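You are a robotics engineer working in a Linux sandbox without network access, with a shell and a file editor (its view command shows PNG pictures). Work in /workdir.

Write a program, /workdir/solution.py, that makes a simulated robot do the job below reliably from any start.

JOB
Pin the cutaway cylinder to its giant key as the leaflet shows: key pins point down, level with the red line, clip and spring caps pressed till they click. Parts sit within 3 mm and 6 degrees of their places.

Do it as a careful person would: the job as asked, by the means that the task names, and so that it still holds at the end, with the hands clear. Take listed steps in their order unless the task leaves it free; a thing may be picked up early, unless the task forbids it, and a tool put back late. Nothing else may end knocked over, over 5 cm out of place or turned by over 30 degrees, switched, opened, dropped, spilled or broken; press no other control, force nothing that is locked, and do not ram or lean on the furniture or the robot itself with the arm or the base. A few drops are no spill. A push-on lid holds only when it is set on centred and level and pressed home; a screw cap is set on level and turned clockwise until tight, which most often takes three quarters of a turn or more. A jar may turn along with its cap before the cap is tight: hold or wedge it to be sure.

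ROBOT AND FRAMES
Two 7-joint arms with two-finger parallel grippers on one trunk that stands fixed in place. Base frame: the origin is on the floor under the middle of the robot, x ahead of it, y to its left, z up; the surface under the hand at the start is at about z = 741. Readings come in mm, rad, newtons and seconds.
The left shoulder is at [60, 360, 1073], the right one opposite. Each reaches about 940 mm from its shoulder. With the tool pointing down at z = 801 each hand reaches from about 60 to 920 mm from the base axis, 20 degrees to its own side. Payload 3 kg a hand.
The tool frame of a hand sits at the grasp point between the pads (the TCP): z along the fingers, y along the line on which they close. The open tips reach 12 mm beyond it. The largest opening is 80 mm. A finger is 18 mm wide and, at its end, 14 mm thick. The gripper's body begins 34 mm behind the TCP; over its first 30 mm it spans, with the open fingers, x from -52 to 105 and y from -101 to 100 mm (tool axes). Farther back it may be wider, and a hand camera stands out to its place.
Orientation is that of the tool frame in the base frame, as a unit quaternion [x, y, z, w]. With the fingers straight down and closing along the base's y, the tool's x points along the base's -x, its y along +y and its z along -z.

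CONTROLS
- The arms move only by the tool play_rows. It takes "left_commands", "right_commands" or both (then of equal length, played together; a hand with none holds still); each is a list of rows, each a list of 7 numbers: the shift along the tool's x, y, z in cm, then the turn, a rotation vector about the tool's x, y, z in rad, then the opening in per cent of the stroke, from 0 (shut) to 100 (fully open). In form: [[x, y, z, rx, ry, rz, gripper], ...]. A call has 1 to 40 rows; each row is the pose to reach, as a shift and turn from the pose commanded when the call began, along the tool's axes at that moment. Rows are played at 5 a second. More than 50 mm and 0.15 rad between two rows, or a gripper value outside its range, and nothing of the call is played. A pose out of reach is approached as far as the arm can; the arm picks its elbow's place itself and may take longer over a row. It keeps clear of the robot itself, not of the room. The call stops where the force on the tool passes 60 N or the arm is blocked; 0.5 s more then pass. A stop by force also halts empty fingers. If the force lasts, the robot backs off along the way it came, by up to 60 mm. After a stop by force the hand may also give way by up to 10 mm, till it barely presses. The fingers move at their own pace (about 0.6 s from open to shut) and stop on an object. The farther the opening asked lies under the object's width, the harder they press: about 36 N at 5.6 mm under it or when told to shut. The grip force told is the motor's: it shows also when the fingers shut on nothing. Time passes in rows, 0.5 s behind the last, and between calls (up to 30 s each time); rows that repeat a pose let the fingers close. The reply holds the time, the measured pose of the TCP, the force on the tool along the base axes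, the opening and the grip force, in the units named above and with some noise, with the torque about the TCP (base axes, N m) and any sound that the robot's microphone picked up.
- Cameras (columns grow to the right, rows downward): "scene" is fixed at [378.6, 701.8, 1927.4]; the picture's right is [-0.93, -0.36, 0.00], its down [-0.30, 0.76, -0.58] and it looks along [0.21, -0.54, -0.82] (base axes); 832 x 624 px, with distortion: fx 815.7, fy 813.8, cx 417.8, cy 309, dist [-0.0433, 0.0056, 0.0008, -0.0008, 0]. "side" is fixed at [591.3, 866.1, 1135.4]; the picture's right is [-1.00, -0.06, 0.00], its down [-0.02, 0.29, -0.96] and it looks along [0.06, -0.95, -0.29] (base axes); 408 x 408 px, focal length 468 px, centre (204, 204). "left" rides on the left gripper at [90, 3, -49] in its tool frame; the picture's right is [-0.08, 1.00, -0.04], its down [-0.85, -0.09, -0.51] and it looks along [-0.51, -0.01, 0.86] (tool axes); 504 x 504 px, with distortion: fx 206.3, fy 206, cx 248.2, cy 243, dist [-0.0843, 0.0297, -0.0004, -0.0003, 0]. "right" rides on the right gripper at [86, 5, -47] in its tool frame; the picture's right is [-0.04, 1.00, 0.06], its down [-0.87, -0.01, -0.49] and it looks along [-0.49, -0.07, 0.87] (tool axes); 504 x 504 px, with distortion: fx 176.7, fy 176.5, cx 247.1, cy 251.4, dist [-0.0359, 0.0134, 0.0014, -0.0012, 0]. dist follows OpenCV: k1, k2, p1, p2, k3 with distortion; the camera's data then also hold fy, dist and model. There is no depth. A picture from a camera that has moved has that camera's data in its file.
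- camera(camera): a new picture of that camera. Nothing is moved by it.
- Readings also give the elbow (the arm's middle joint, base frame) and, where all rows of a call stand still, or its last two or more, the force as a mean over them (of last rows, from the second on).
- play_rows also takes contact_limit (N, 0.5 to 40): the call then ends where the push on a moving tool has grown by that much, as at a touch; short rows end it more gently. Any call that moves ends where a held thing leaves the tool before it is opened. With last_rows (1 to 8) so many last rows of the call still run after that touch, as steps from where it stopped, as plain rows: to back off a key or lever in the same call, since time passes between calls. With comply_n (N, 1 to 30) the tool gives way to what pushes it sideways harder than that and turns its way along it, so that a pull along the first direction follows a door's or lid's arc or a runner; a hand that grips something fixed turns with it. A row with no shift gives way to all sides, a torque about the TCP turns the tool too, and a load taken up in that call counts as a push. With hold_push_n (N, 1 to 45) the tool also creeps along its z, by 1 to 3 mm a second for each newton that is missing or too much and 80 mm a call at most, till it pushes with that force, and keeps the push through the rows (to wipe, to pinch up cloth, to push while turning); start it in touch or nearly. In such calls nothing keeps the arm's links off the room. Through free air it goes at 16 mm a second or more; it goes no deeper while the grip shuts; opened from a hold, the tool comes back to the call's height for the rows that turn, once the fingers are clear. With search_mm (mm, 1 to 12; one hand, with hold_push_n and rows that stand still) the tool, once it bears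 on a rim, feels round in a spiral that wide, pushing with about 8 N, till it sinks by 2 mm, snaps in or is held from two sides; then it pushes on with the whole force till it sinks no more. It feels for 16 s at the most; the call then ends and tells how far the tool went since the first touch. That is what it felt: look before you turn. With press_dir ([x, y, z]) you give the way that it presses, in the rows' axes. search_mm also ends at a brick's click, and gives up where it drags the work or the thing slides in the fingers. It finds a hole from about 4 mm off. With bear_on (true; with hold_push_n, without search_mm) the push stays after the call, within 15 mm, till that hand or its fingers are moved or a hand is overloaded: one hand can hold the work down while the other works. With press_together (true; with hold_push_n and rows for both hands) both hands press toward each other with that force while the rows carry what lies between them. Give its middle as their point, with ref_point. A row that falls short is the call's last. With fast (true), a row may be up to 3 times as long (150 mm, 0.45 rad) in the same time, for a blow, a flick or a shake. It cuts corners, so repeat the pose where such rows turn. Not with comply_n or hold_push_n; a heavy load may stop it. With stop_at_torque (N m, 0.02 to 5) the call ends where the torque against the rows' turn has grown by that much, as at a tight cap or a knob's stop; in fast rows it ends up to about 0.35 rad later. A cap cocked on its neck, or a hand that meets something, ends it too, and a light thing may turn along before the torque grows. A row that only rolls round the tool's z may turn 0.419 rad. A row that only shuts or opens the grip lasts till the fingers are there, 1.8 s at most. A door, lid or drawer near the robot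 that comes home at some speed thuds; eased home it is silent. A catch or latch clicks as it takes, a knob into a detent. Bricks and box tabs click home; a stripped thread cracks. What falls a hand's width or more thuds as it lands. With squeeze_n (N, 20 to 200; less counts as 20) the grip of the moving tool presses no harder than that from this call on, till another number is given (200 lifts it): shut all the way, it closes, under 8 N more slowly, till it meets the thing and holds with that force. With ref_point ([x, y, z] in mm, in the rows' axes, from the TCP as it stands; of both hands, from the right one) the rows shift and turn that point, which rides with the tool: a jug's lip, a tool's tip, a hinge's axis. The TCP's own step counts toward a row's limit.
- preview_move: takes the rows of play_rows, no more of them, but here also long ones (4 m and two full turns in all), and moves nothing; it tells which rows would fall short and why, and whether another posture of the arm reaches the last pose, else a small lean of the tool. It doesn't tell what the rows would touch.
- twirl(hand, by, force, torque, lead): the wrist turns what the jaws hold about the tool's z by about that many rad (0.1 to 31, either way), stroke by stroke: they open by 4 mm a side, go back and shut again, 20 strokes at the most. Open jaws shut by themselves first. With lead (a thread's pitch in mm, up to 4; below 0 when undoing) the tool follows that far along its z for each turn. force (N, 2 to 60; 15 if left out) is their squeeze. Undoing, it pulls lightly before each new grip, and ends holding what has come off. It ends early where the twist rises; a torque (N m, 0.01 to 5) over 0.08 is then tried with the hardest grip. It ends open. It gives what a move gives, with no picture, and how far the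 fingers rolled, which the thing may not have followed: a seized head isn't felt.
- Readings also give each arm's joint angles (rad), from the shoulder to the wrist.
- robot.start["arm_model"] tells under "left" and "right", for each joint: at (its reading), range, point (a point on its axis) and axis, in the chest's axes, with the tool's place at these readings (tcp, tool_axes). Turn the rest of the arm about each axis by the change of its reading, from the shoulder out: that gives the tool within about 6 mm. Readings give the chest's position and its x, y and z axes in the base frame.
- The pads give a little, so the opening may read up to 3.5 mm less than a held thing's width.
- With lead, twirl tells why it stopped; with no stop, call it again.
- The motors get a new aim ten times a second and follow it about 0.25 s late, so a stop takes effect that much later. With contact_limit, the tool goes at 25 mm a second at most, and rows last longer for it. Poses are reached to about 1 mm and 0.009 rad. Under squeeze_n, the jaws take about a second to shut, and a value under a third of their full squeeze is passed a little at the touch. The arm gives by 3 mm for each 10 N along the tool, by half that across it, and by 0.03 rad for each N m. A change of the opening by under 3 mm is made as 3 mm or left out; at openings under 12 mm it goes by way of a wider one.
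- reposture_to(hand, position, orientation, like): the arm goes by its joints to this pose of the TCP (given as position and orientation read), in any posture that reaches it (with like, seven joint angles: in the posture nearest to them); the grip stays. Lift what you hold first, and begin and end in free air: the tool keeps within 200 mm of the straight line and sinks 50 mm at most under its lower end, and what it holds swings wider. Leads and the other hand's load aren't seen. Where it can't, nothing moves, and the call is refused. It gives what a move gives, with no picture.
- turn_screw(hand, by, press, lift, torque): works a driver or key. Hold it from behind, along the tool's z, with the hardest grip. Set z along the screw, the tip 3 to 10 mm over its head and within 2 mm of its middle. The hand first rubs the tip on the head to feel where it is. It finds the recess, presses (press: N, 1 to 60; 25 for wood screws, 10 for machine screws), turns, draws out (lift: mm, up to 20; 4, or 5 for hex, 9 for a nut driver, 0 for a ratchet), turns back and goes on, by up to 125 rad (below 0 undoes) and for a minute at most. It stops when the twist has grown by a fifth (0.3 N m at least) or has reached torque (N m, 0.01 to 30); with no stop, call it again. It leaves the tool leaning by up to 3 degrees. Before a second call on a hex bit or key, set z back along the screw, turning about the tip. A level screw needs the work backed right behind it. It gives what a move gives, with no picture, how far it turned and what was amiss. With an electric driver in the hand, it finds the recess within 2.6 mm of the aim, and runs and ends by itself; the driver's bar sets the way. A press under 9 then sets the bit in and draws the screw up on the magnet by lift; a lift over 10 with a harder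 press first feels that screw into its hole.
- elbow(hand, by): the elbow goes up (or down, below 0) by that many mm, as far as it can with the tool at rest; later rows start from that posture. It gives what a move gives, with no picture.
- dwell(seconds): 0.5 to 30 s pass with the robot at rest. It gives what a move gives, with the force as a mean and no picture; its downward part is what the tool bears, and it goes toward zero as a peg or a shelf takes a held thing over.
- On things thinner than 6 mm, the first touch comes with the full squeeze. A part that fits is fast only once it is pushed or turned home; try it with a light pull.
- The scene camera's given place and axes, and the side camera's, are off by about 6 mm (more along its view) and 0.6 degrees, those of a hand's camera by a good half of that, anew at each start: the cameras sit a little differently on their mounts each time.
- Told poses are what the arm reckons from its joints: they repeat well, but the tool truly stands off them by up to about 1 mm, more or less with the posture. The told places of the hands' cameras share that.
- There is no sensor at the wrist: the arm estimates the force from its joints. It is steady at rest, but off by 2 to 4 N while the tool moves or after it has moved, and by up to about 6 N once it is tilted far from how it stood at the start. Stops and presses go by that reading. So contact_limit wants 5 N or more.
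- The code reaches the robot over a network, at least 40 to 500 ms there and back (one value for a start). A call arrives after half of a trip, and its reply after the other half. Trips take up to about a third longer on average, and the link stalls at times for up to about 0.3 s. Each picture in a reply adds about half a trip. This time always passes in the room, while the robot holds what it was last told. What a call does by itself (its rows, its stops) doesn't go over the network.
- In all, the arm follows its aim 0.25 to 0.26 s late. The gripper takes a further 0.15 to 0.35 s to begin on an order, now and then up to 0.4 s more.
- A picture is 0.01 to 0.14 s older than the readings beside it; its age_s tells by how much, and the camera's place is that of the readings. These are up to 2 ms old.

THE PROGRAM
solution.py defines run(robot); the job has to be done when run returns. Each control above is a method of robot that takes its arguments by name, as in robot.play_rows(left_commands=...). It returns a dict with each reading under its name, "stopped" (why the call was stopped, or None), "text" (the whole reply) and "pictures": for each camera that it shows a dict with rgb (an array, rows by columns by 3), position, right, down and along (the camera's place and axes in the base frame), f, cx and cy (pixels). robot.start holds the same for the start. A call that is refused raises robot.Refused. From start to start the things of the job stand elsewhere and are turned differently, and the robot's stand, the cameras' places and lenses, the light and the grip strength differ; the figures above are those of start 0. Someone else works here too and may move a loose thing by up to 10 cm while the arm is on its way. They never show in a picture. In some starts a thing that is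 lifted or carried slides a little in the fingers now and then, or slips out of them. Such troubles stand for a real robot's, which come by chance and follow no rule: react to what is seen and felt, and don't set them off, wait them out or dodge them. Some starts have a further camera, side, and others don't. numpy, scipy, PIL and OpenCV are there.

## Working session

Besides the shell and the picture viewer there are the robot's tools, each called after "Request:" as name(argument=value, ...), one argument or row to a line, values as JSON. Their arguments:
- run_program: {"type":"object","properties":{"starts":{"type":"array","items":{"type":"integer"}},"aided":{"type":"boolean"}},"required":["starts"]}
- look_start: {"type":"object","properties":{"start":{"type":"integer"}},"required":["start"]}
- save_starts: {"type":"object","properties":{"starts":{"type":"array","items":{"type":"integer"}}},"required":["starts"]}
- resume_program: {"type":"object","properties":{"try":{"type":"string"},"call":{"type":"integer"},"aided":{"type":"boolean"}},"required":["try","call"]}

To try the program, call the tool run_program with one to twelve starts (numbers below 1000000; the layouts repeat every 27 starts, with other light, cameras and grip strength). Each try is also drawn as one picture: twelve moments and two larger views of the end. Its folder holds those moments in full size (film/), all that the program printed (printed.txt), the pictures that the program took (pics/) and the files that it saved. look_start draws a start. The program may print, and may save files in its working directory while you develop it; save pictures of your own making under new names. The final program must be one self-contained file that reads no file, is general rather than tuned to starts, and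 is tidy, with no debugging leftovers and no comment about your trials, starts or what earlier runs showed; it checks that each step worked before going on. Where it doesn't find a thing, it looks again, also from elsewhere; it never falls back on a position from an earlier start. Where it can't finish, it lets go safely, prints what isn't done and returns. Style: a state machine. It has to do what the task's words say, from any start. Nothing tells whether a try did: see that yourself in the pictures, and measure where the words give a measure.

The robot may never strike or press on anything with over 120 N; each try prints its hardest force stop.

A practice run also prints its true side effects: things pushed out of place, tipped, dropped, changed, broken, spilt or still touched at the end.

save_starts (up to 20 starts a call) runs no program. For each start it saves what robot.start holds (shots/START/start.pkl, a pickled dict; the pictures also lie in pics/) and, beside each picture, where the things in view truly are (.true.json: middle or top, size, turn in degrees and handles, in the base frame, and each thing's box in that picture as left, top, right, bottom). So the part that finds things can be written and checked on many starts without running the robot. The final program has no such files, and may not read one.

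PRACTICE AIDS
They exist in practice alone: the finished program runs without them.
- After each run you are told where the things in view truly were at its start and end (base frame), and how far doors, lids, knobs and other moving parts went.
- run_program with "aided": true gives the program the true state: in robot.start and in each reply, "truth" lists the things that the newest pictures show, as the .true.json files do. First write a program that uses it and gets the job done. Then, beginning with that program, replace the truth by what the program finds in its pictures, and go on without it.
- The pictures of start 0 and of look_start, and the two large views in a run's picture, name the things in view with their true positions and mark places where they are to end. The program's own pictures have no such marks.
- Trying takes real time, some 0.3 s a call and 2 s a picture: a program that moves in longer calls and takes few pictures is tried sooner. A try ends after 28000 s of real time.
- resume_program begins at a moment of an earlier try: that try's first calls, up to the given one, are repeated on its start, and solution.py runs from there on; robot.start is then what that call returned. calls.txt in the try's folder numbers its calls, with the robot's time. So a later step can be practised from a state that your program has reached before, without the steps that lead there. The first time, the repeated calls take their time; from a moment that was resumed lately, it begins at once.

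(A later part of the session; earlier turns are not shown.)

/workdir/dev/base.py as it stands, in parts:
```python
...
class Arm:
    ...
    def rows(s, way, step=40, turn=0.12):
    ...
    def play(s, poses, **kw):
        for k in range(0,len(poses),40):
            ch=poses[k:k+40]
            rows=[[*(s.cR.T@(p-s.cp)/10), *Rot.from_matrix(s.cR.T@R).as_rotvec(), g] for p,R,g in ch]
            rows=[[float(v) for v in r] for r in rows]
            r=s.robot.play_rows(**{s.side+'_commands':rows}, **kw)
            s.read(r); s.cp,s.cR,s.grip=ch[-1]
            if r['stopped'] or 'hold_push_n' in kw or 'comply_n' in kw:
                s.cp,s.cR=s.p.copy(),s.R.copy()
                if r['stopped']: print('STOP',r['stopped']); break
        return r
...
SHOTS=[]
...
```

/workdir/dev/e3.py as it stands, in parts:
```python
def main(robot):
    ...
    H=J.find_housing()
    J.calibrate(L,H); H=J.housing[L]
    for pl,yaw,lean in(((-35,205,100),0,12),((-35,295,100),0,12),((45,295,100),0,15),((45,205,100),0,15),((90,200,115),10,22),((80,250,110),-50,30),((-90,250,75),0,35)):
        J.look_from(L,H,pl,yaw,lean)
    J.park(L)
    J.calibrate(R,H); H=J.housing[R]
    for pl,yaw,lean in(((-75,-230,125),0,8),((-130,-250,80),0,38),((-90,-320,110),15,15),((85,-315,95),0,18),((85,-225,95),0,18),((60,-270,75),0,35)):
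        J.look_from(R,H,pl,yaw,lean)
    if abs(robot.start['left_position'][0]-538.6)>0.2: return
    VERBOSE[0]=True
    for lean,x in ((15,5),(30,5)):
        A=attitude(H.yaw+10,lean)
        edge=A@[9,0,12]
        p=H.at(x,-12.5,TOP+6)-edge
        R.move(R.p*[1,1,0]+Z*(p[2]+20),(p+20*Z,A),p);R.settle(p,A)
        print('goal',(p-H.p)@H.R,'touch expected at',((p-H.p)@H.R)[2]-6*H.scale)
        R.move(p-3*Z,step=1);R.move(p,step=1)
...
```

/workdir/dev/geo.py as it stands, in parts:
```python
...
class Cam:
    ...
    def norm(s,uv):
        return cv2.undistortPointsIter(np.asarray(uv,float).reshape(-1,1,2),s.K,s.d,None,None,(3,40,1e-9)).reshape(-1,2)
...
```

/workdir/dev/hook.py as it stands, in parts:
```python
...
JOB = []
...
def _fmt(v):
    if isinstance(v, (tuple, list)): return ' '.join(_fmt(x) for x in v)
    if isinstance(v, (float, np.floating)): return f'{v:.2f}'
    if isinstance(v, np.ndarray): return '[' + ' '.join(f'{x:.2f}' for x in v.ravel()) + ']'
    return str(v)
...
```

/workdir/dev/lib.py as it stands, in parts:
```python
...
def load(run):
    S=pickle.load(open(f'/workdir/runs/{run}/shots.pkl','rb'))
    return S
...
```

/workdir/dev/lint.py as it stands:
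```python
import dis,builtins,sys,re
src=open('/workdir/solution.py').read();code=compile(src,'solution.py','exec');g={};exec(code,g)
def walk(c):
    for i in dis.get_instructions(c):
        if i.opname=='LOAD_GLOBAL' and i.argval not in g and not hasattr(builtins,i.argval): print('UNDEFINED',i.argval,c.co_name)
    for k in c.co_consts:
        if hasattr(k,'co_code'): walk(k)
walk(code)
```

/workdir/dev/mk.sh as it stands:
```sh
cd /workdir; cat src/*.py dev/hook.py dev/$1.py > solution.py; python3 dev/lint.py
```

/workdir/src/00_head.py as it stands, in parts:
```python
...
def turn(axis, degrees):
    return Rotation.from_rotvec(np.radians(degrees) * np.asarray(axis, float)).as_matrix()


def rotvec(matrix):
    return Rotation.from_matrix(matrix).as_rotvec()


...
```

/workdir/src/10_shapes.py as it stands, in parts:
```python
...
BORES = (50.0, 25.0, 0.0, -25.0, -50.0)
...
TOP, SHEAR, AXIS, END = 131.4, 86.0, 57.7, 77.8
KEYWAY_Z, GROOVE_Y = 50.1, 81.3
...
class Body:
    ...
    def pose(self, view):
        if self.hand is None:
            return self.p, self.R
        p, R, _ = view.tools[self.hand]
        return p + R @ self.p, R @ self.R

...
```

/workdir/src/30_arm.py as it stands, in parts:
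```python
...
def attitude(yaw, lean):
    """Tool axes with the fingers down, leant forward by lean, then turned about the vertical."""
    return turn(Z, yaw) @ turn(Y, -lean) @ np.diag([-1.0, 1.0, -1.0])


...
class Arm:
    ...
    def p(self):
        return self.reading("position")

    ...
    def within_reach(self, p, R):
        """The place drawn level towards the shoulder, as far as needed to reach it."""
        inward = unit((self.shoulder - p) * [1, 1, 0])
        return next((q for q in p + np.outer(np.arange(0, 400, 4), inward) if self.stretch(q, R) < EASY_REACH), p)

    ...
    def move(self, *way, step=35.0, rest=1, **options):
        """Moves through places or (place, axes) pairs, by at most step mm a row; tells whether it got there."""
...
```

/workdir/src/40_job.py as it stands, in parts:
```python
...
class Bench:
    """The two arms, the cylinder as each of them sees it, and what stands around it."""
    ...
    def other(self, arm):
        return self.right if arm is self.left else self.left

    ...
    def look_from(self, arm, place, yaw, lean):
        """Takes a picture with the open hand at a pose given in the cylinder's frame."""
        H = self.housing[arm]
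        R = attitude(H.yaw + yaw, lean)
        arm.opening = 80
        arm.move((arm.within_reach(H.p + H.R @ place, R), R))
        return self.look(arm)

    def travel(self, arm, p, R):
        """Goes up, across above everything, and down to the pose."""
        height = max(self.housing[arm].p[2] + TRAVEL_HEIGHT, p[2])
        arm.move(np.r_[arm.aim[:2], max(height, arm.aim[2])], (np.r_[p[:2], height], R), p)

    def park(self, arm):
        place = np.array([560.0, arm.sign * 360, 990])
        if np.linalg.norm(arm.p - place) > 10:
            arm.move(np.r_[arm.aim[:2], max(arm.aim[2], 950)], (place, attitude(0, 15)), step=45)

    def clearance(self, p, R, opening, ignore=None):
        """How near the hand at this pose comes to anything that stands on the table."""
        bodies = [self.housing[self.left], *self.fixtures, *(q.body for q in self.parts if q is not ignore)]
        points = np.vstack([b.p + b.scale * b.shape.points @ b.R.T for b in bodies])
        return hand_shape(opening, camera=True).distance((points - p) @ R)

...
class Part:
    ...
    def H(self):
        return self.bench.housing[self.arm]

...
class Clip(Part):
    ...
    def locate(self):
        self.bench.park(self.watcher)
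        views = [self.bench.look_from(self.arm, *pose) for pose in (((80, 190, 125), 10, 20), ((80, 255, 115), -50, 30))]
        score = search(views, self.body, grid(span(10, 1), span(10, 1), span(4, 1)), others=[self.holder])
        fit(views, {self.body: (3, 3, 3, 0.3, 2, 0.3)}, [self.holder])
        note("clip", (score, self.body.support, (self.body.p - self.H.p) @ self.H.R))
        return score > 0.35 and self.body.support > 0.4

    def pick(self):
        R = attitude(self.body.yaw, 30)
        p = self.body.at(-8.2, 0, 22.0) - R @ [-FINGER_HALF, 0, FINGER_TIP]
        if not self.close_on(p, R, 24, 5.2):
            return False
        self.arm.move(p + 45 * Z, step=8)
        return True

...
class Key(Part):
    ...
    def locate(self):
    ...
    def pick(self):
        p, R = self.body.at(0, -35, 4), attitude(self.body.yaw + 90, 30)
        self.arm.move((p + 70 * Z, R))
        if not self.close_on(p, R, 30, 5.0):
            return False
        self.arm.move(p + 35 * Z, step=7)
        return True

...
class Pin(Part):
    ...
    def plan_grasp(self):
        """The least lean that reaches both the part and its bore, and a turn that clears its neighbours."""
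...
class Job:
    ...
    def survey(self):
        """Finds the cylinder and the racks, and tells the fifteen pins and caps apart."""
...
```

View /workdir/v/m.png

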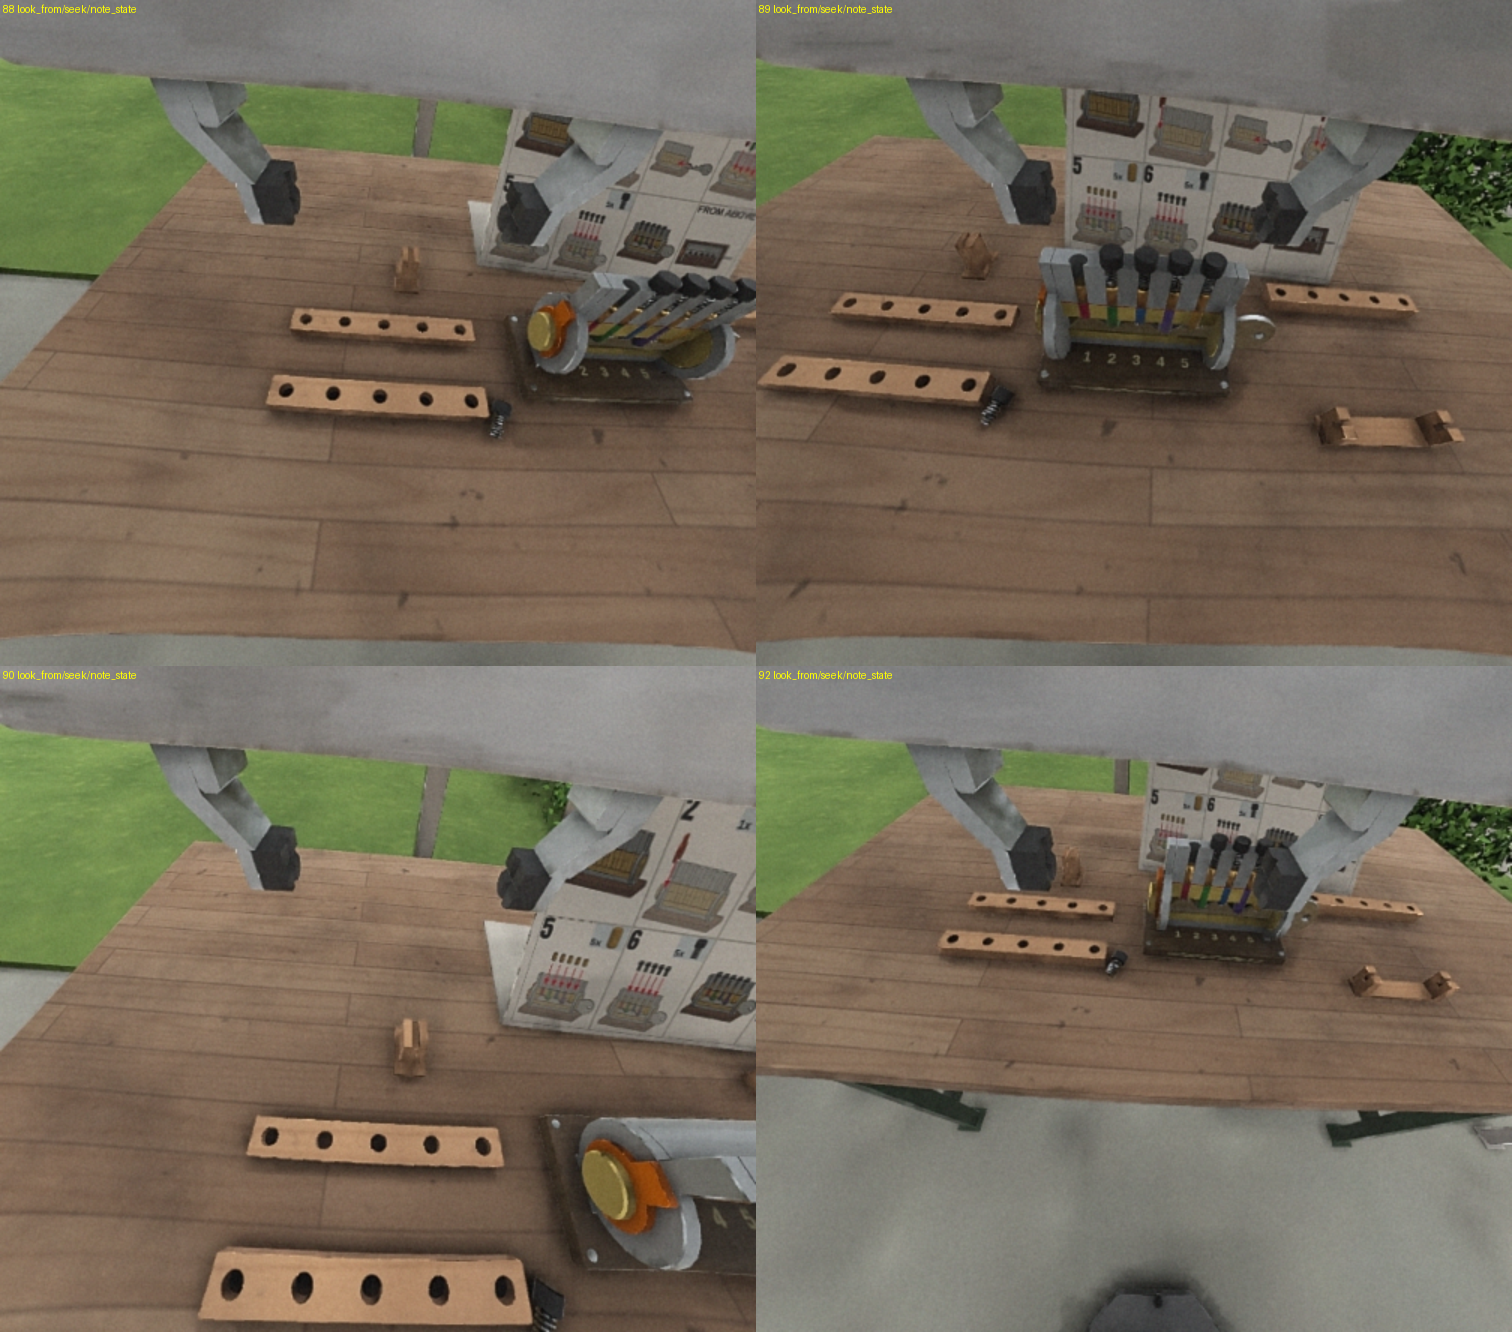

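```bash
cd /workdir && cat > dev/e7.py <<'E'
OVER=((-60,260,230,0,0),(-60,40,230,0,0),(85,210,230,-90,0))
def main(robot):
    import json
    job=Job(robot); JOB[:]=[job]; b=job.bench
    cam=robot.camera; T=[None]
    class R2:
        start=robot.start
        def camera(self,**k):
            r=cam(**k); T[0]=r.get('truth'); return r
    b.robot=R2()
    look=Bench.look
    def look3(self,arm):
        v=look(self,arm); SHOTS[-1]['truth']=T[0]; SHOTS[-1]['tag']=TAG[0]; return v
    TAG=['survey']; Bench.look=look3
    assert job.survey()
    def over(arm):
        b.park(b.other(arm)); arm.move(np.r_[arm.aim[:2],max(arm.aim[2],960)])
        for x,y,z,yaw,lean in OVER: b.look_from(arm,(x,arm.sign*y,z),arm.sign*yaw,lean)
    TAG[0]='ref'
    for arm in (b.left,b.right): over(arm)
    SHOTS[-1]['racks']=[(q.rack.p,q.rack.R) for q in b.parts[:15:5]]
    rng=np.random.default_rng(int(robot.start['left_position'][0]*10))
    pins=[q for q in b.parts if isinstance(q,Pin)]; rng.shuffle(pins)
    for n,q in enumerate([*pins[:11],job.clip,job.key]):
      try:
        job.part=q; arm=q.arm; H=q.H; TAG[0]='locate'
        q.bore=rng.choice(BORES)
        if isinstance(q,Pin):
            b.park(q.watcher); q.grasp=q.plan_grasp(); b.travel(arm,q.grasp[0]+50*Z,q.grasp[1])
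        else:
            arm.move(np.r_[arm.aim[:2],960]); b.park(arm); q.locate()
        if not q.pick(): continue
        if isinstance(q,Pin):
            q.mouth=H.at(0,q.bore,TOP); p,R=q.pose(16)
        elif q is job.clip: p,R=q.pose(GROOVE_Y,112,-60)
        else: p,R=q.pose(-14,0,22)
        a=arm.aim; m=np.r_[a[:2],p[2]]; l1,l2=np.linalg.norm(m-a),np.linalg.norm(p-m); s=rng.uniform(0,l1+l2)
        N=int((l1+l2)/25)+1; rows=[]; sw=rotvec(arm.aim_R.T@R); sw*=min(1,0.14*l2/25/max(np.linalg.norm(sw),1e-6))
        at=lambda d: a+(m-a)*d/l1 if d<l1 else m+(p-m)*(d-l1)/l2
        for d in [*np.linspace(0,l1+l2,N+1)[1:],*[l1+l2]*12]:
            rows.append(np.r_[(at(d)-a)@arm.aim_R/10,sw*max(0,(d-l1)/l2),0 if d<s else 50].tolist())
        r=robot.play_rows(**{arm.side+'_commands':rows}); arm.readings.update(r); arm.aim,arm.aim_R=arm.p,arm.R; arm.attitude=arm.R; arm.holding=False; arm.opening=40
        TAG[0]=f'over{n}'; k0=len(SHOTS); over(arm)
        old=[t for s_ in SHOTS[:k0] for t in (s_['truth'] or []) ]
        new=[t for s_ in SHOTS[k0:] for t in (s_['truth'] or []) if q.name in t['name'] and (q.name!='key' or 'giant' in t['name']) and not any(o['name']==t['name'] and np.linalg.norm(np.subtract(o['centre'],t['centre']))<4 for o in old)]
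        print('DROP',n,q.name,_fmt((at(s)-H.p)@H.R),'->',[(_fmt((t['centre']-H.p)@H.R),t['tilt']) for t in new[:1]+new[-1:]])
        if not new: continue
        c=(new[-1]['centre']-H.p)@H.R; SHOTS[-1]['dropped']=new[-1]
        if c[2]<-5 or c[0]>150: continue
        TAG[0]=f'close{n}'
        for yaw in (-100,-15,70):
            R=attitude(H.yaw+yaw,0); p=H.p+H.R@(c*[1,1,0]+turn(Z,yaw)@[30,0,0])
            z=next((z for z in range(65,170,10) if b.clearance(p+z*Z,R,80)>22),170)
            b.travel(arm,arm.within_reach(p+z*Z,R),R); b.look(arm)
      except (Slipped,Blocked) as e: print('DROP exc',type(e))
E
python3 - <<'E'
import pickle
s=pickle.load(open('/workdir/shots/0/start.pkl','rb')); print([k for k in s])
E
grep -n "truth" dev/e*.py dev/base.py | head -5; sh dev/mk.sh e7
```

```text
['stopped', 'text', 'clock', 'left_position', 'left_orientation', 'left_ft_force', 'left_wrist_torque', 'left_grip_width', 'left_grip_force', 'left_joint angles', 'left_elbow', 'right_position', 'right_orientation', 'right_ft_force', 'right_wrist_torque', 'right_grip_width', 'right_grip_force', 'right_joint angles', 'right_elbow', 'chest position', 'chest axes', 'pictures', 'arm_model']
dev/e1.py:4:    print(robot.start.get('truth'))
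dev/e2.py:3:    o,a=kit_truth(robot); print(o,a)
dev/e7.py:9:            r=cam(**k); T[0]=r.get('truth'); return r
dev/e7.py:13:        v=look(self,arm); SHOTS[-1]['truth']=T[0]; SHOTS[-1]['tag']=TAG[0]; return v
dev/e7.py:44:        old=[t for s_ in SHOTS[:k0] for t in (s_['truth'] or []) ]
```

```bash
cd /workdir && grep -n -A8 "def kit_truth" -r dev/*.py | head -14; grep -l "centre" runs/00*/printed.txt | head -1 | xargs head -c 300
```

```text
dev/base.py:54:def kit_truth(robot):
dev/base.py-55-    T=robot.start['truth']
dev/base.py-56-    key=[t for t in T if t['name']=='giant key'][0]
dev/base.py-57-    pins=[t for t in T if 'pin' in t['name'] or 'cap' in t['name']]
dev/base.py-58-    c=np.array([t['centre'][:2] for t in pins])
dev/base.py-59-    a=np.radians(key['yaw']+90)
dev/base.py-60-    l=(c-key['centre'][:2])@rz(a)[:2,:2]
dev/base.py-61-    g=[l[:,1]<200,(l[:,1]>200)&(l[:,0]<65),(l[:,1]>200)&(l[:,0]>65)]
dev/base.py-62-    d=np.concatenate([c[m]-c[m].mean(0) for m in g if m.any()]); v=np.linalg.svd(d)[2][0]; v*=np.sign(v[1]); a=np.arctan2(-v[0],v[1])
['Refused', 'start']
[{'name': 'giant key', 'centre': [660.0, -253.0, 776.0], 'size': [199.0, 5.0, 54.0], 'yaw': -91.0, 'tilt': 0, 'foot_top_z': [749.0, 803.0]}, {'name': 'red key pin', 'centre': [693.0, 307.0, 758.0], 'size': [13.0, 13.0, 26.0], 'yaw': -91.0, 'tilt': 0, 'foot_top_z': [745.0, 771.0]
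```

Request:
run_program(
  starts=[0,1,2,3,5,6,12,14],
  aided=true,
)

```text
start 0: the program ran to its end; ended at 489 s after 281 calls; force stops 0; side effects: cy pin2 on the floor; cy driver2 on the floor; cy cap2 was dropped, not set down; picture: runs/015_start0/film.png
truly, at the start (base frame, mm): giant key middle [660.0, -253.0, 776.0], turned -91.0 degrees; red key pin middle [693.0, 307.0, 758.0], turned -91.0 degrees; driver pin middle [826.0, -216.0, 756.0], turned -91.0 degrees; green key pin middle [694.0, 351.0, 763.0], turned -91.0 degrees; driver pin middle [775.0, 175.0, 756.0], turned -91.0 degrees; blue key pin middle [777.0, 262.0, 760.0], turned -91.0 degrees; driver pin middle [827.0, -173.0, 756.0], turned -91.0 degrees; purple key pin middle [692.0, 264.0, 765.0], turned -91.0 degrees; driver pin middle [776.0, 218.0, 756.0], turned -91.0 degrees; yellow key pin middle [824.0, -303.0, 762.0], turned -91.0 degrees; driver pin middle [825.0, -260.0, 756.0], turned -91.0 degrees; spring cap middle [690.0, 177.0, 761.0], turned -91.0 degrees; spring cap middle [779.0, 349.0, 761.0], turned -91.0 degrees; spring cap middle [778.0, 305.0, 761.0], turned -91.0 degrees; spring cap middle [691.0, 220.0, 761.0], turned -91.0 degrees; spring cap middle [823.0, -347.0, 761.0], turned -91.0 degrees
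truly, at the end (base frame, mm): giant key middle [660.0, -253.0, 776.0], turned -91.0 degrees; red key pin middle [693.0, 307.0, 758.0], turned -91.0 degrees; driver pin middle [820.0, -190.0, 773.0], turned -85.0 degrees; green key pin middle [733.0, 726.0, 7.0], turned 100.0 degrees; driver pin middle [1395.0, 908.0, 7.0], turned -179.0 degrees; blue key pin middle [777.0, 262.0, 760.0], turned -91.0 degrees; driver pin middle [827.0, -173.0, 756.0], turned -91.0 degrees; purple key pin middle [692.0, 264.0, 765.0], turned -91.0 degrees; driver pin middle [744.0, -39.0, 877.0], turned -157.0 degrees; yellow key pin middle [824.0, -303.0, 762.0], turned -91.0 degrees; driver pin middle [825.0, -260.0, 756.0], turned -91.0 degrees; spring cap middle [737.0, 141.0, 749.0], turned 178.0 degrees; spring cap middle [772.0, 274.0, 771.0], turned -107.0 degrees; spring cap middle [745.0, 15.0, 879.0], turned -15.0 degrees; spring cap middle [664.0, 85.0, 758.0], turned 4.0 degrees; spring cap middle [634.0, -128.0, 749.0], turned -39.0 degrees

start 1: the program ran to its end; ended at 499 s after 284 calls; force stops 0; side effects: cy cap1 was dropped, not set down; picture: runs/015_start1/film.png
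truly, at the start (base frame, mm): giant key middle [671.0, -296.0, 773.0], turned -95.0 degrees; red key pin middle [733.0, 173.0, 754.0], turned -95.0 degrees; driver pin middle [745.0, 307.0, 752.0], turned -95.0 degrees; green key pin middle [729.0, 128.0, 760.0], turned -95.0 degrees; driver pin middle [830.0, 300.0, 752.0], turned -95.0 degrees; blue key pin middle [826.0, 255.0, 756.0], turned -95.0 degrees; driver pin middle [822.0, 210.0, 752.0], turned -95.0 degrees; purple key pin middle [737.0, 218.0, 762.0], turned -95.0 degrees; driver pin middle [843.0, -223.0, 752.0], turned -95.0 degrees; yellow key pin middle [818.0, 165.0, 758.0], turned -95.0 degrees; driver pin middle [814.0, 120.0, 752.0], turned -95.0 degrees; spring cap middle [741.0, 263.0, 758.0], turned -95.0 degrees; spring cap middle [839.0, -268.0, 758.0], turned -95.0 degrees; spring cap middle [835.0, -313.0, 758.0], turned -95.0 degrees; spring cap middle [831.0, -358.0, 758.0], turned -95.0 degrees; spring cap middle [827.0, -403.0, 758.0], turned -95.0 degrees
truly, at the end (base frame, mm): giant key middle [713.0, -248.0, 759.0], turned -95.0 degrees; red key pin middle [733.0, 173.0, 754.0], turned -95.0 degrees; driver pin middle [745.0, 307.0, 752.0], turned -111.0 degrees; green key pin middle [744.0, -51.0, 761.0], turned -29.0 degrees; driver pin middle [831.0, 303.0, 756.0], turned -82.0 degrees; blue key pin middle [916.0, 206.0, 743.0], turned -9.0 degrees; driver pin middle [799.0, 75.0, 743.0], turned -11.0 degrees; purple key pin middle [737.0, 218.0, 762.0], turned -95.0 degrees; driver pin middle [843.0, -223.0, 752.0], turned -95.0 degrees; yellow key pin middle [818.0, 165.0, 758.0], turned -95.0 degrees; driver pin middle [814.0, 120.0, 752.0], turned -95.0 degrees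; spring cap middle [747.0, 200.0, 771.0], turned -104.0 degrees; spring cap middle [836.0, -265.0, 766.0], turned -33.0 degrees; spring cap middle [835.0, -313.0, 758.0], turned -95.0 degrees; spring cap middle [752.0, -241.0, 745.0], turned 52.0 degrees; spring cap middle [827.0, -403.0, 758.0], turned -95.0 degrees

start 2: the program ran to its end; ended at 492 s after 282 calls; force stops 0; side effects: cy pin4 was dropped, not set down; picture: runs/015_start2/film.png
truly, at the start (base frame, mm): giant key middle [657.0, -284.0, 777.0], turned -92.0 degrees; red key pin middle [776.0, 143.0, 759.0], turned -92.0 degrees; driver pin middle [782.0, 315.0, 757.0], turned -92.0 degrees; green key pin middle [820.0, -336.0, 764.0], turned -92.0 degrees; driver pin middle [821.0, -293.0, 757.0], turned -92.0 degrees; blue key pin middle [779.0, 229.0, 761.0], turned -92.0 degrees; driver pin middle [819.0, -379.0, 757.0], turned -92.0 degrees; purple key pin middle [691.0, 146.0, 766.0], turned -92.0 degrees; driver pin middle [696.0, 275.0, 757.0], turned -92.0 degrees; yellow key pin middle [824.0, -207.0, 762.0], turned -92.0 degrees; driver pin middle [693.0, 189.0, 757.0], turned -92.0 degrees; spring cap middle [823.0, -250.0, 762.0], turned -92.0 degrees; spring cap middle [778.0, 186.0, 762.0], turned -92.0 degrees; spring cap middle [697.0, 318.0, 762.0], turned -92.0 degrees; spring cap middle [694.0, 232.0, 762.0], turned -92.0 degrees; spring cap middle [781.0, 272.0, 762.0], turned -92.0 degrees
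truly, at the end (base frame, mm): giant key middle [751.0, -216.0, 744.0], turned -96.0 degrees; red key pin middle [777.0, 143.0, 759.0], turned -92.0 degrees; driver pin middle [752.0, 155.0, 748.0], turned 23.0 degrees; green key pin middle [680.0, -229.0, 748.0], turned 172.0 degrees; driver pin middle [821.0, -293.0, 757.0], turned -92.0 degrees; blue key pin middle [780.0, 228.0, 761.0], turned -93.0 degrees; driver pin middle [819.0, -379.0, 757.0], turned -92.0 degrees; purple key pin middle [692.0, 146.0, 766.0], turned -92.0 degrees; driver pin middle [745.0, -62.0, 877.0], turned 120.0 degrees; yellow key pin middle [824.0, -206.0, 762.0], turned -92.0 degrees; driver pin middle [526.0, 53.0, 748.0], turned -91.0 degrees; spring cap middle [830.0, -242.0, 769.0], turned -45.0 degrees; spring cap middle [966.0, 144.0, 750.0], turned -161.0 degrees; spring cap middle [697.0, 318.0, 762.0], turned -92.0 degrees; spring cap middle [694.0, 232.0, 762.0], turned -92.0 degrees; spring cap middle [861.0, 238.0, 750.0], turned -87.0 degrees

start 3: the program ran to its end; ended at 719 s after 303 calls; force stops 0; side effects: cy cap5 was dropped, not set down; picture: runs/015_start3/film.png
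truly, at the start (base frame, mm): giant key middle [683.0, -277.0, 774.0], turned -94.0 degrees; red key pin middle [741.0, 326.0, 755.0], turned -94.0 degrees; driver pin middle [826.0, 320.0, 754.0], turned -94.0 degrees; green key pin middle [841.0, -379.0, 761.0], turned -94.0 degrees; driver pin middle [818.0, 188.0, 754.0], turned -94.0 degrees; blue key pin middle [815.0, 144.0, 757.0], turned -94.0 degrees; driver pin middle [821.0, 232.0, 754.0], turned -94.0 degrees; purple key pin middle [730.0, 149.0, 763.0], turned -94.0 degrees; driver pin middle [733.0, 193.0, 754.0], turned -94.0 degrees; yellow key pin middle [844.0, -335.0, 759.0], turned -94.0 degrees; driver pin middle [823.0, 276.0, 754.0], turned -94.0 degrees; spring cap middle [853.0, -203.0, 759.0], turned -94.0 degrees; spring cap middle [850.0, -247.0, 759.0], turned -94.0 degrees; spring cap middle [847.0, -291.0, 759.0], turned -94.0 degrees; spring cap middle [736.0, 238.0, 759.0], turned -94.0 degrees; spring cap middle [739.0, 282.0, 759.0], turned -94.0 degrees
truly, at the end (base frame, mm): giant key middle [723.0, -227.0, 760.0], turned -94.0 degrees; red key pin middle [741.0, 325.0, 755.0], turned -94.0 degrees; driver pin middle [761.0, 170.0, 745.0], turned 118.0 degrees; green key pin middle [841.0, -379.0, 761.0], turned -94.0 degrees; driver pin middle [819.0, 192.0, 757.0], turned -77.0 degrees; blue key pin middle [815.0, 144.0, 757.0], turned -94.0 degrees; driver pin middle [765.0, 157.0, 745.0], turned -70.0 degrees; purple key pin middle [782.0, -73.0, 877.0], turned 180.0 degrees; driver pin middle [736.0, 194.0, 761.0], turned -95.0 degrees; yellow key pin middle [844.0, -335.0, 759.0], turned -94.0 degrees; driver pin middle [823.0, 276.0, 754.0], turned -94.0 degrees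; spring cap middle [853.0, -203.0, 759.0], turned -94.0 degrees; spring cap middle [850.0, -238.0, 766.0], turned -59.0 degrees; spring cap middle [821.0, -173.0, 747.0], turned -81.0 degrees; spring cap middle [771.0, 249.0, 746.0], turned 162.0 degrees; spring cap middle [755.0, 129.0, 747.0], turned 150.0 degrees

start 5: the program ran to its end; ended at 648 s after 327 calls; force stops 0; side effects: cy clip was dropped, not set down; picture: runs/015_start5/film.png
truly, at the start (base frame, mm): giant key middle [680.0, -291.0, 767.0], turned -93.0 degrees; red key pin middle [806.0, 178.0, 749.0], turned -93.0 degrees; driver pin middle [812.0, 306.0, 748.0], turned -93.0 degrees; green key pin middle [727.0, 310.0, 755.0], turned -93.0 degrees; driver pin middle [810.0, 263.0, 748.0], turned -93.0 degrees; blue key pin middle [719.0, 139.0, 751.0], turned -93.0 degrees; driver pin middle [808.0, 221.0, 748.0], turned -93.0 degrees; purple key pin middle [723.0, 224.0, 757.0], turned -93.0 degrees; driver pin middle [842.0, -344.0, 748.0], turned -93.0 degrees; yellow key pin middle [725.0, 267.0, 753.0], turned -93.0 degrees; driver pin middle [804.0, 135.0, 748.0], turned -93.0 degrees; spring cap middle [848.0, -216.0, 753.0], turned -93.0 degrees; spring cap middle [846.0, -259.0, 753.0], turned -93.0 degrees; spring cap middle [844.0, -302.0, 753.0], turned -93.0 degrees; spring cap middle [721.0, 182.0, 753.0], turned -93.0 degrees; spring cap middle [840.0, -387.0, 753.0], turned -93.0 degrees
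truly, at the end (base frame, mm): giant key middle [747.0, -217.0, 754.0], turned -93.0 degrees; red key pin middle [805.0, 180.0, 750.0], turned -106.0 degrees; driver pin middle [807.0, 296.0, 757.0], turned -95.0 degrees; green key pin middle [727.0, 310.0, 755.0], turned -93.0 degrees; driver pin middle [810.0, 263.0, 748.0], turned -93.0 degrees; blue key pin middle [744.0, 105.0, 739.0], turned -169.0 degrees; driver pin middle [805.0, 217.0, 752.0], turned -19.0 degrees; purple key pin middle [749.0, -15.0, 756.0], turned 155.0 degrees; driver pin middle [670.0, -205.0, 739.0], turned 109.0 degrees; yellow key pin middle [692.0, 66.0, 739.0], turned -70.0 degrees; driver pin middle [779.0, 21.0, 868.0], turned -21.0 degrees; spring cap middle [848.0, -216.0, 753.0], turned -93.0 degrees; spring cap middle [954.0, -63.0, 741.0], turned 143.0 degrees; spring cap middle [844.0, -302.0, 753.0], turned -93.0 degrees; spring cap middle [611.0, 48.0, 741.0], turned -110.0 degrees; spring cap middle [712.0, -232.0, 741.0], turned 116.0 degrees

start 6: the program ran to its end; ended at 530 s after 305 calls; force stops 0; side effects: cy driver1 was dropped, not set down; picture: runs/015_start6/film.png
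truly, at the start (base frame, mm): giant key middle [675.0, -299.0, 778.0], turned -93.0 degrees; red key pin middle [724.0, 173.0, 760.0], turned -93.0 degrees; driver pin middle [816.0, 296.0, 759.0], turned -93.0 degrees; green key pin middle [840.0, -312.0, 766.0], turned -93.0 degrees; driver pin middle [814.0, 253.0, 759.0], turned -93.0 degrees; blue key pin middle [845.0, -227.0, 762.0], turned -93.0 degrees; driver pin middle [811.0, 210.0, 759.0], turned -93.0 degrees; purple key pin middle [729.0, 258.0, 768.0], turned -93.0 degrees; driver pin middle [808.0, 168.0, 759.0], turned -93.0 degrees; yellow key pin middle [726.0, 216.0, 764.0], turned -93.0 degrees; driver pin middle [806.0, 125.0, 759.0], turned -93.0 degrees; spring cap middle [731.0, 301.0, 764.0], turned -93.0 degrees; spring cap middle [843.0, -270.0, 764.0], turned -93.0 degrees; spring cap middle [721.0, 130.0, 764.0], turned -93.0 degrees; spring cap middle [837.0, -355.0, 764.0], turned -93.0 degrees; spring cap middle [835.0, -397.0, 764.0], turned -93.0 degrees
truly, at the end (base frame, mm): giant key middle [735.0, -276.0, 746.0], turned -89.0 degrees; red key pin middle [723.0, 173.0, 760.0], turned -93.0 degrees; driver pin middle [779.0, 159.0, 750.0], turned -93.0 degrees; green key pin middle [695.0, -306.0, 750.0], turned -4.0 degrees; driver pin middle [804.0, 67.0, 750.0], turned -44.0 degrees; blue key pin middle [845.0, -227.0, 762.0], turned -93.0 degrees; driver pin middle [795.0, 116.0, 768.0], turned -117.0 degrees; purple key pin middle [729.0, 258.0, 768.0], turned -93.0 degrees; driver pin middle [801.0, 100.0, 750.0], turned -92.0 degrees; yellow key pin middle [798.0, 87.0, 750.0], turned -92.0 degrees; driver pin middle [775.0, -1.0, 883.0], turned -84.0 degrees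; spring cap middle [758.0, 187.0, 752.0], turned 121.0 degrees; spring cap middle [843.0, -270.0, 764.0], turned -94.0 degrees; spring cap middle [721.0, 130.0, 764.0], turned -93.0 degrees; spring cap middle [837.0, -355.0, 764.0], turned -93.0 degrees; spring cap middle [835.0, -397.0, 764.0], turned -93.0 degrees

start 12: the program ran to its end; ended at 541 s after 290 calls; force stops 0; side effects: cy clip on the floor; cy pin3 was dropped, not set down; picture: runs/015_start12/film.png
truly, at the start (base frame, mm): giant key middle [660.0, -326.0, 774.0], turned -96.0 degrees; red key pin middle [818.0, 222.0, 755.0], turned -96.0 degrees; driver pin middle [822.0, 266.0, 754.0], turned -96.0 degrees; green key pin middle [721.0, 99.0, 761.0], turned -96.0 degrees; driver pin middle [806.0, 91.0, 754.0], turned -96.0 degrees; blue key pin middle [738.0, 274.0, 757.0], turned -96.0 degrees; driver pin middle [814.0, 179.0, 754.0], turned -96.0 degrees; purple key pin middle [729.0, 187.0, 763.0], turned -96.0 degrees; driver pin middle [734.0, 230.0, 754.0], turned -96.0 degrees; yellow key pin middle [810.0, 135.0, 759.0], turned -96.0 degrees; driver pin middle [725.0, 143.0, 754.0], turned -96.0 degrees; spring cap middle [832.0, -257.0, 759.0], turned -96.0 degrees; spring cap middle [828.0, -301.0, 759.0], turned -96.0 degrees; spring cap middle [824.0, -345.0, 759.0], turned -96.0 degrees; spring cap middle [820.0, -389.0, 759.0], turned -96.0 degrees; spring cap middle [815.0, -432.0, 759.0], turned -96.0 degrees
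truly, at the end (base frame, mm): giant key middle [715.0, -265.0, 760.0], turned -95.0 degrees; red key pin middle [910.0, -181.0, 745.0], turned 109.0 degrees; driver pin middle [825.0, 275.0, 758.0], turned -11.0 degrees; green key pin middle [725.0, 103.0, 765.0], turned 0.0 degrees; driver pin middle [806.0, 91.0, 754.0], turned -96.0 degrees; blue key pin middle [776.0, 62.0, 745.0], turned 101.0 degrees; driver pin middle [764.0, -66.0, 791.0], turned -158.0 degrees; purple key pin middle [728.0, 188.0, 763.0], turned -16.0 degrees; driver pin middle [759.0, 76.0, 745.0], turned 141.0 degrees; yellow key pin middle [809.0, 133.0, 759.0], turned -106.0 degrees; driver pin middle [725.0, 143.0, 754.0], turned -96.0 degrees; spring cap middle [832.0, -257.0, 759.0], turned -150.0 degrees; spring cap middle [922.0, -203.0, 747.0], turned 133.0 degrees; spring cap middle [824.0, -345.0, 759.0], turned -96.0 degrees; spring cap middle [819.0, -388.0, 759.0], turned -130.0 degrees; spring cap middle [815.0, -432.0, 759.0], turned -96.0 degrees

start 14: the program ran to its end; ended at 562 s after 293 calls; force stops 1, the hardest at 63 N; side effects: cy driver2 on the floor; cy cap4 was dropped, not set down; picture: runs/015_start14/film.png
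truly, at the start (base frame, mm): giant key middle [644.0, -294.0, 771.0], turned -95.0 degrees; red key pin middle [804.0, -356.0, 752.0], turned -95.0 degrees; driver pin middle [800.0, 304.0, 750.0], turned -95.0 degrees; green key pin middle [812.0, -265.0, 758.0], turned -95.0 degrees; driver pin middle [796.0, 258.0, 750.0], turned -95.0 degrees; blue key pin middle [800.0, -401.0, 754.0], turned -95.0 degrees; driver pin middle [792.0, 213.0, 750.0], turned -95.0 degrees; purple key pin middle [808.0, -310.0, 760.0], turned -95.0 degrees; driver pin middle [789.0, 167.0, 750.0], turned -95.0 degrees; yellow key pin middle [712.0, 266.0, 756.0], turned -95.0 degrees; driver pin middle [785.0, 122.0, 750.0], turned -95.0 degrees; spring cap middle [700.0, 129.0, 756.0], turned -95.0 degrees; spring cap middle [816.0, -220.0, 756.0], turned -95.0 degrees; spring cap middle [704.0, 175.0, 756.0], turned -95.0 degrees; spring cap middle [708.0, 220.0, 756.0], turned -95.0 degrees; spring cap middle [715.0, 311.0, 756.0], turned -95.0 degrees
truly, at the end (base frame, mm): giant key middle [752.0, -247.0, 736.0], turned -89.0 degrees; red key pin middle [660.0, -341.0, 740.0], turned 162.0 degrees; driver pin middle [797.0, 307.0, 760.0], turned -99.0 degrees; green key pin middle [812.0, -265.0, 758.0], turned -95.0 degrees; driver pin middle [1182.0, 187.0, 1.0], turned -20.0 degrees; blue key pin middle [800.0, -401.0, 754.0], turned -95.0 degrees; driver pin middle [792.0, 213.0, 750.0], turned -95.0 degrees; purple key pin middle [807.0, -310.0, 760.0], turned -108.0 degrees; driver pin middle [789.0, 168.0, 750.0], turned -111.0 degrees; yellow key pin middle [712.0, 265.0, 756.0], turned -70.0 degrees; driver pin middle [847.0, -201.0, 741.0], turned 165.0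 degrees; spring cap middle [559.0, -135.0, 743.0], turned 120.0 degrees; spring cap middle [816.0, -220.0, 756.0], turned -95.0 degrees; spring cap middle [704.0, 175.0, 756.0], turned -95.0 degrees; spring cap middle [703.0, 211.0, 759.0], turned -69.0 degrees; spring cap middle [658.0, -7.0, 743.0], turned 35.0 degrees
```

```bash
cd /workdir && for d in runs/015_*; do echo "## $d"; grep DROP $d/log.txt | sed -E "s/\.[0-9][0-9]//g; s/DROP //; s/ key pin| pin|spring //; s/[\(\)']//g" | awk -F'->' '{split($2,a,","); printf "%s>%s,%s; ", $1,a[1],a[2]}'; echo; done
```

```text
## runs/015_start0
0 driver [1 -37 172] > [[-1 -53 136], 74; 1 driver [76 -202 176] > [[77 -202 31], 0; 2 cap [-6 22 183] > [[-84 68 17], 180; 3 green [-29 138 188] > [[-28 710 -733], 90; 4 driver [11 74 172] > [[628 906 -733], 90; 5 cap [0 -46 183] > [[-1 0 138], 83; exc <class <run_path>.Blocked>>,; 7 cap [59 -241 183] > [[-108 -144 7], 82; 8 cap [-51 136 183] > [[-12 125 8], 82; 10 cap [18 267 183] > [[19 259 30], 0; 11 clip [89 220 169] > [],; 
## runs/015_start1
0 green [-29 52 194] > [[-29 -18 24], 90; 1 cap [85 -226 177] > [[82 -222 29], 83; 2 cap [-51 250 190] > [[-47 232 34], 0; 3 driver [25 337 119] > [[27 341 19], 66; 4 driver [-59 338 154] > [],; exc <class <run_path>.Blocked>>,; 6 blue [25 292 133] > [[118 252 6], 90; 7 cap [63 -246 189] > [[-3 -207 8], 82; 10 driver [15 130 180] > [[14 111 6], 90; 11 clip [89 219 130] > [],; 12 key [-50 -324 78] > [[-41 -217 22], 4; 
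## runs/015_start12
0 driver [1 17 175] > [[-1 -0 51], 10; 1 cap [84 -316 98] > [],; 2 cap [84 -184 131] > [],; 3 cap [84 -272 70] > [],; 4 purple [-59 248 117] > [],; 5 yellow [25 203 157] > [],; 6 cap [19 -15 184] > [[152 -101 8], 82; 7 driver [24 324 174] > [[27 344 18], 90; 8 green [-60 160 90] > [[-56 164 25], 29; 9 driver [-29 168 174] > [[-13 135 5], 90; 10 blue [-20 146 182] > [[-1 127 5], 90; 11 clip [24 143 198] > [],; 12 key [-51 -321 75] > [[-30 -202 21], 4; 
## runs/015_start14
0 red [77 -292 183] > [[-58 -315 5], 90; 1 yellow [-59 294 108] > [],; 2 cap [-30 187 191] > [[-90 17 9], 82; 3 driver [5 44 180] > [],; 4 driver [25 339 73] > [[23 341 26], 0; 5 cap [-33 65 192] > [[-179 -117 9], 82; 6 cap [-59 248 91] > [[-62 238 25], 74; 7 driver [22 259 180] > [[416 251 -732], 90; 8 driver [14 78 180] > [[112 -161 7], 90; exc <class <run_path>.Blocked>>,; 11 clip [73 200 205] > [],; 12 key [-6 -289 80] > [[24 -213 1], 90; 
## runs/015_start2
0 purple [-59 161 160] > [],; 1 cap [85 -228 136] > [[92 -220 27], 74; 2 driver [18 249 170] > [[1 171 6], 90; 4 green [35 -132 185] > [[-33 -201 5], 90; 5 driver [-13 83 170] > [[-221 62 6], 91; 7 driver [-3 -4 170] > [[1 -45 135], 121; 8 cap [24 198 181] > [[215 166 8], 82; 10 cap [25 290 163] > [[108 257 8], 82; 11 clip [14 128 194] > [],; 12 key [-19 -288 76] > [[12 -197 1], 90; 
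## runs/015_start3
0 driver [24 203 75] > [[27 207 18], 66; 1 cap [73 -234 185] > [[52 -155 8], 82; 2 driver [8 120 175] > [[-33 184 6], 90; 3 purple [-2 -43 195] > [[0 -65 138], 90; exc <class <run_path>.Blocked>>,; 4 driver [20 200 176] > [[20 186 24], 0; 5 driver [-60 203 151] > [[-56 204 22], 113; 6 cap [85 -227 115] > [[85 -218 27], 73; 7 red [-60 336 77] > [],; 8 cap [-60 248 121] > [[-14 243 8], 82; 10 cap [-36 158 187] > [[-34 151 7], 82; 11 clip [83 213 198] > [],; 12 key [-52 -323 77] > [[-41 -216 21], 4; 
## runs/015_start5
0 cap [14 2 181] > [[184 -28 7], 82; 1 driver [25 247 102] > [[23 243 20], 71; 2 cap [35 -121 181] > [[62 -228 7], 82; 3 driver [59 -226 174] > [[-92 -184 5], 90; 4 blue [-46 135 177] > [[-26 131 7], 90; 5 yellow [-33 152 182] > [[-83 88 7], 90; 6 purple [-19 63 190] > [[-23 9 24], 90; 7 cap [-29 76 183] > [[-163 66 9], 82; 8 driver [25 333 167] > [[22 322 25], 0; 9 driver [12 76 171] > [[5 46 136], 90; 10 red [25 204 102] > [],; 11 clip [89 219 153] > [],; 12 key [-20 -287 74] > [[-15 -192 20], 4; 
## runs/015_start6
0 driver [18 142 171] > [[22 132 6], 90; 1 cap [-32 194 180] > [[-25 220 8], 82; 2 driver [6 57 170] > [[1 33 139], 0; 3 red [-59 205 62] > [],; 4 green [81 -262 183] > [[-58 -274 5], 90; 6 yellow [-31 141 181] > [[19 114 6], 90; 7 driver [18 179 170] > [[15 151 24], 0; 9 driver [16 217 169] > [[14 193 24], 0; 10 driver [15 196 169] > [[-2 193 6], 90; 11 clip [82 209 193] > [],; 12 key [-61 -328 74] > [[-20 -240 1], 90; 
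```

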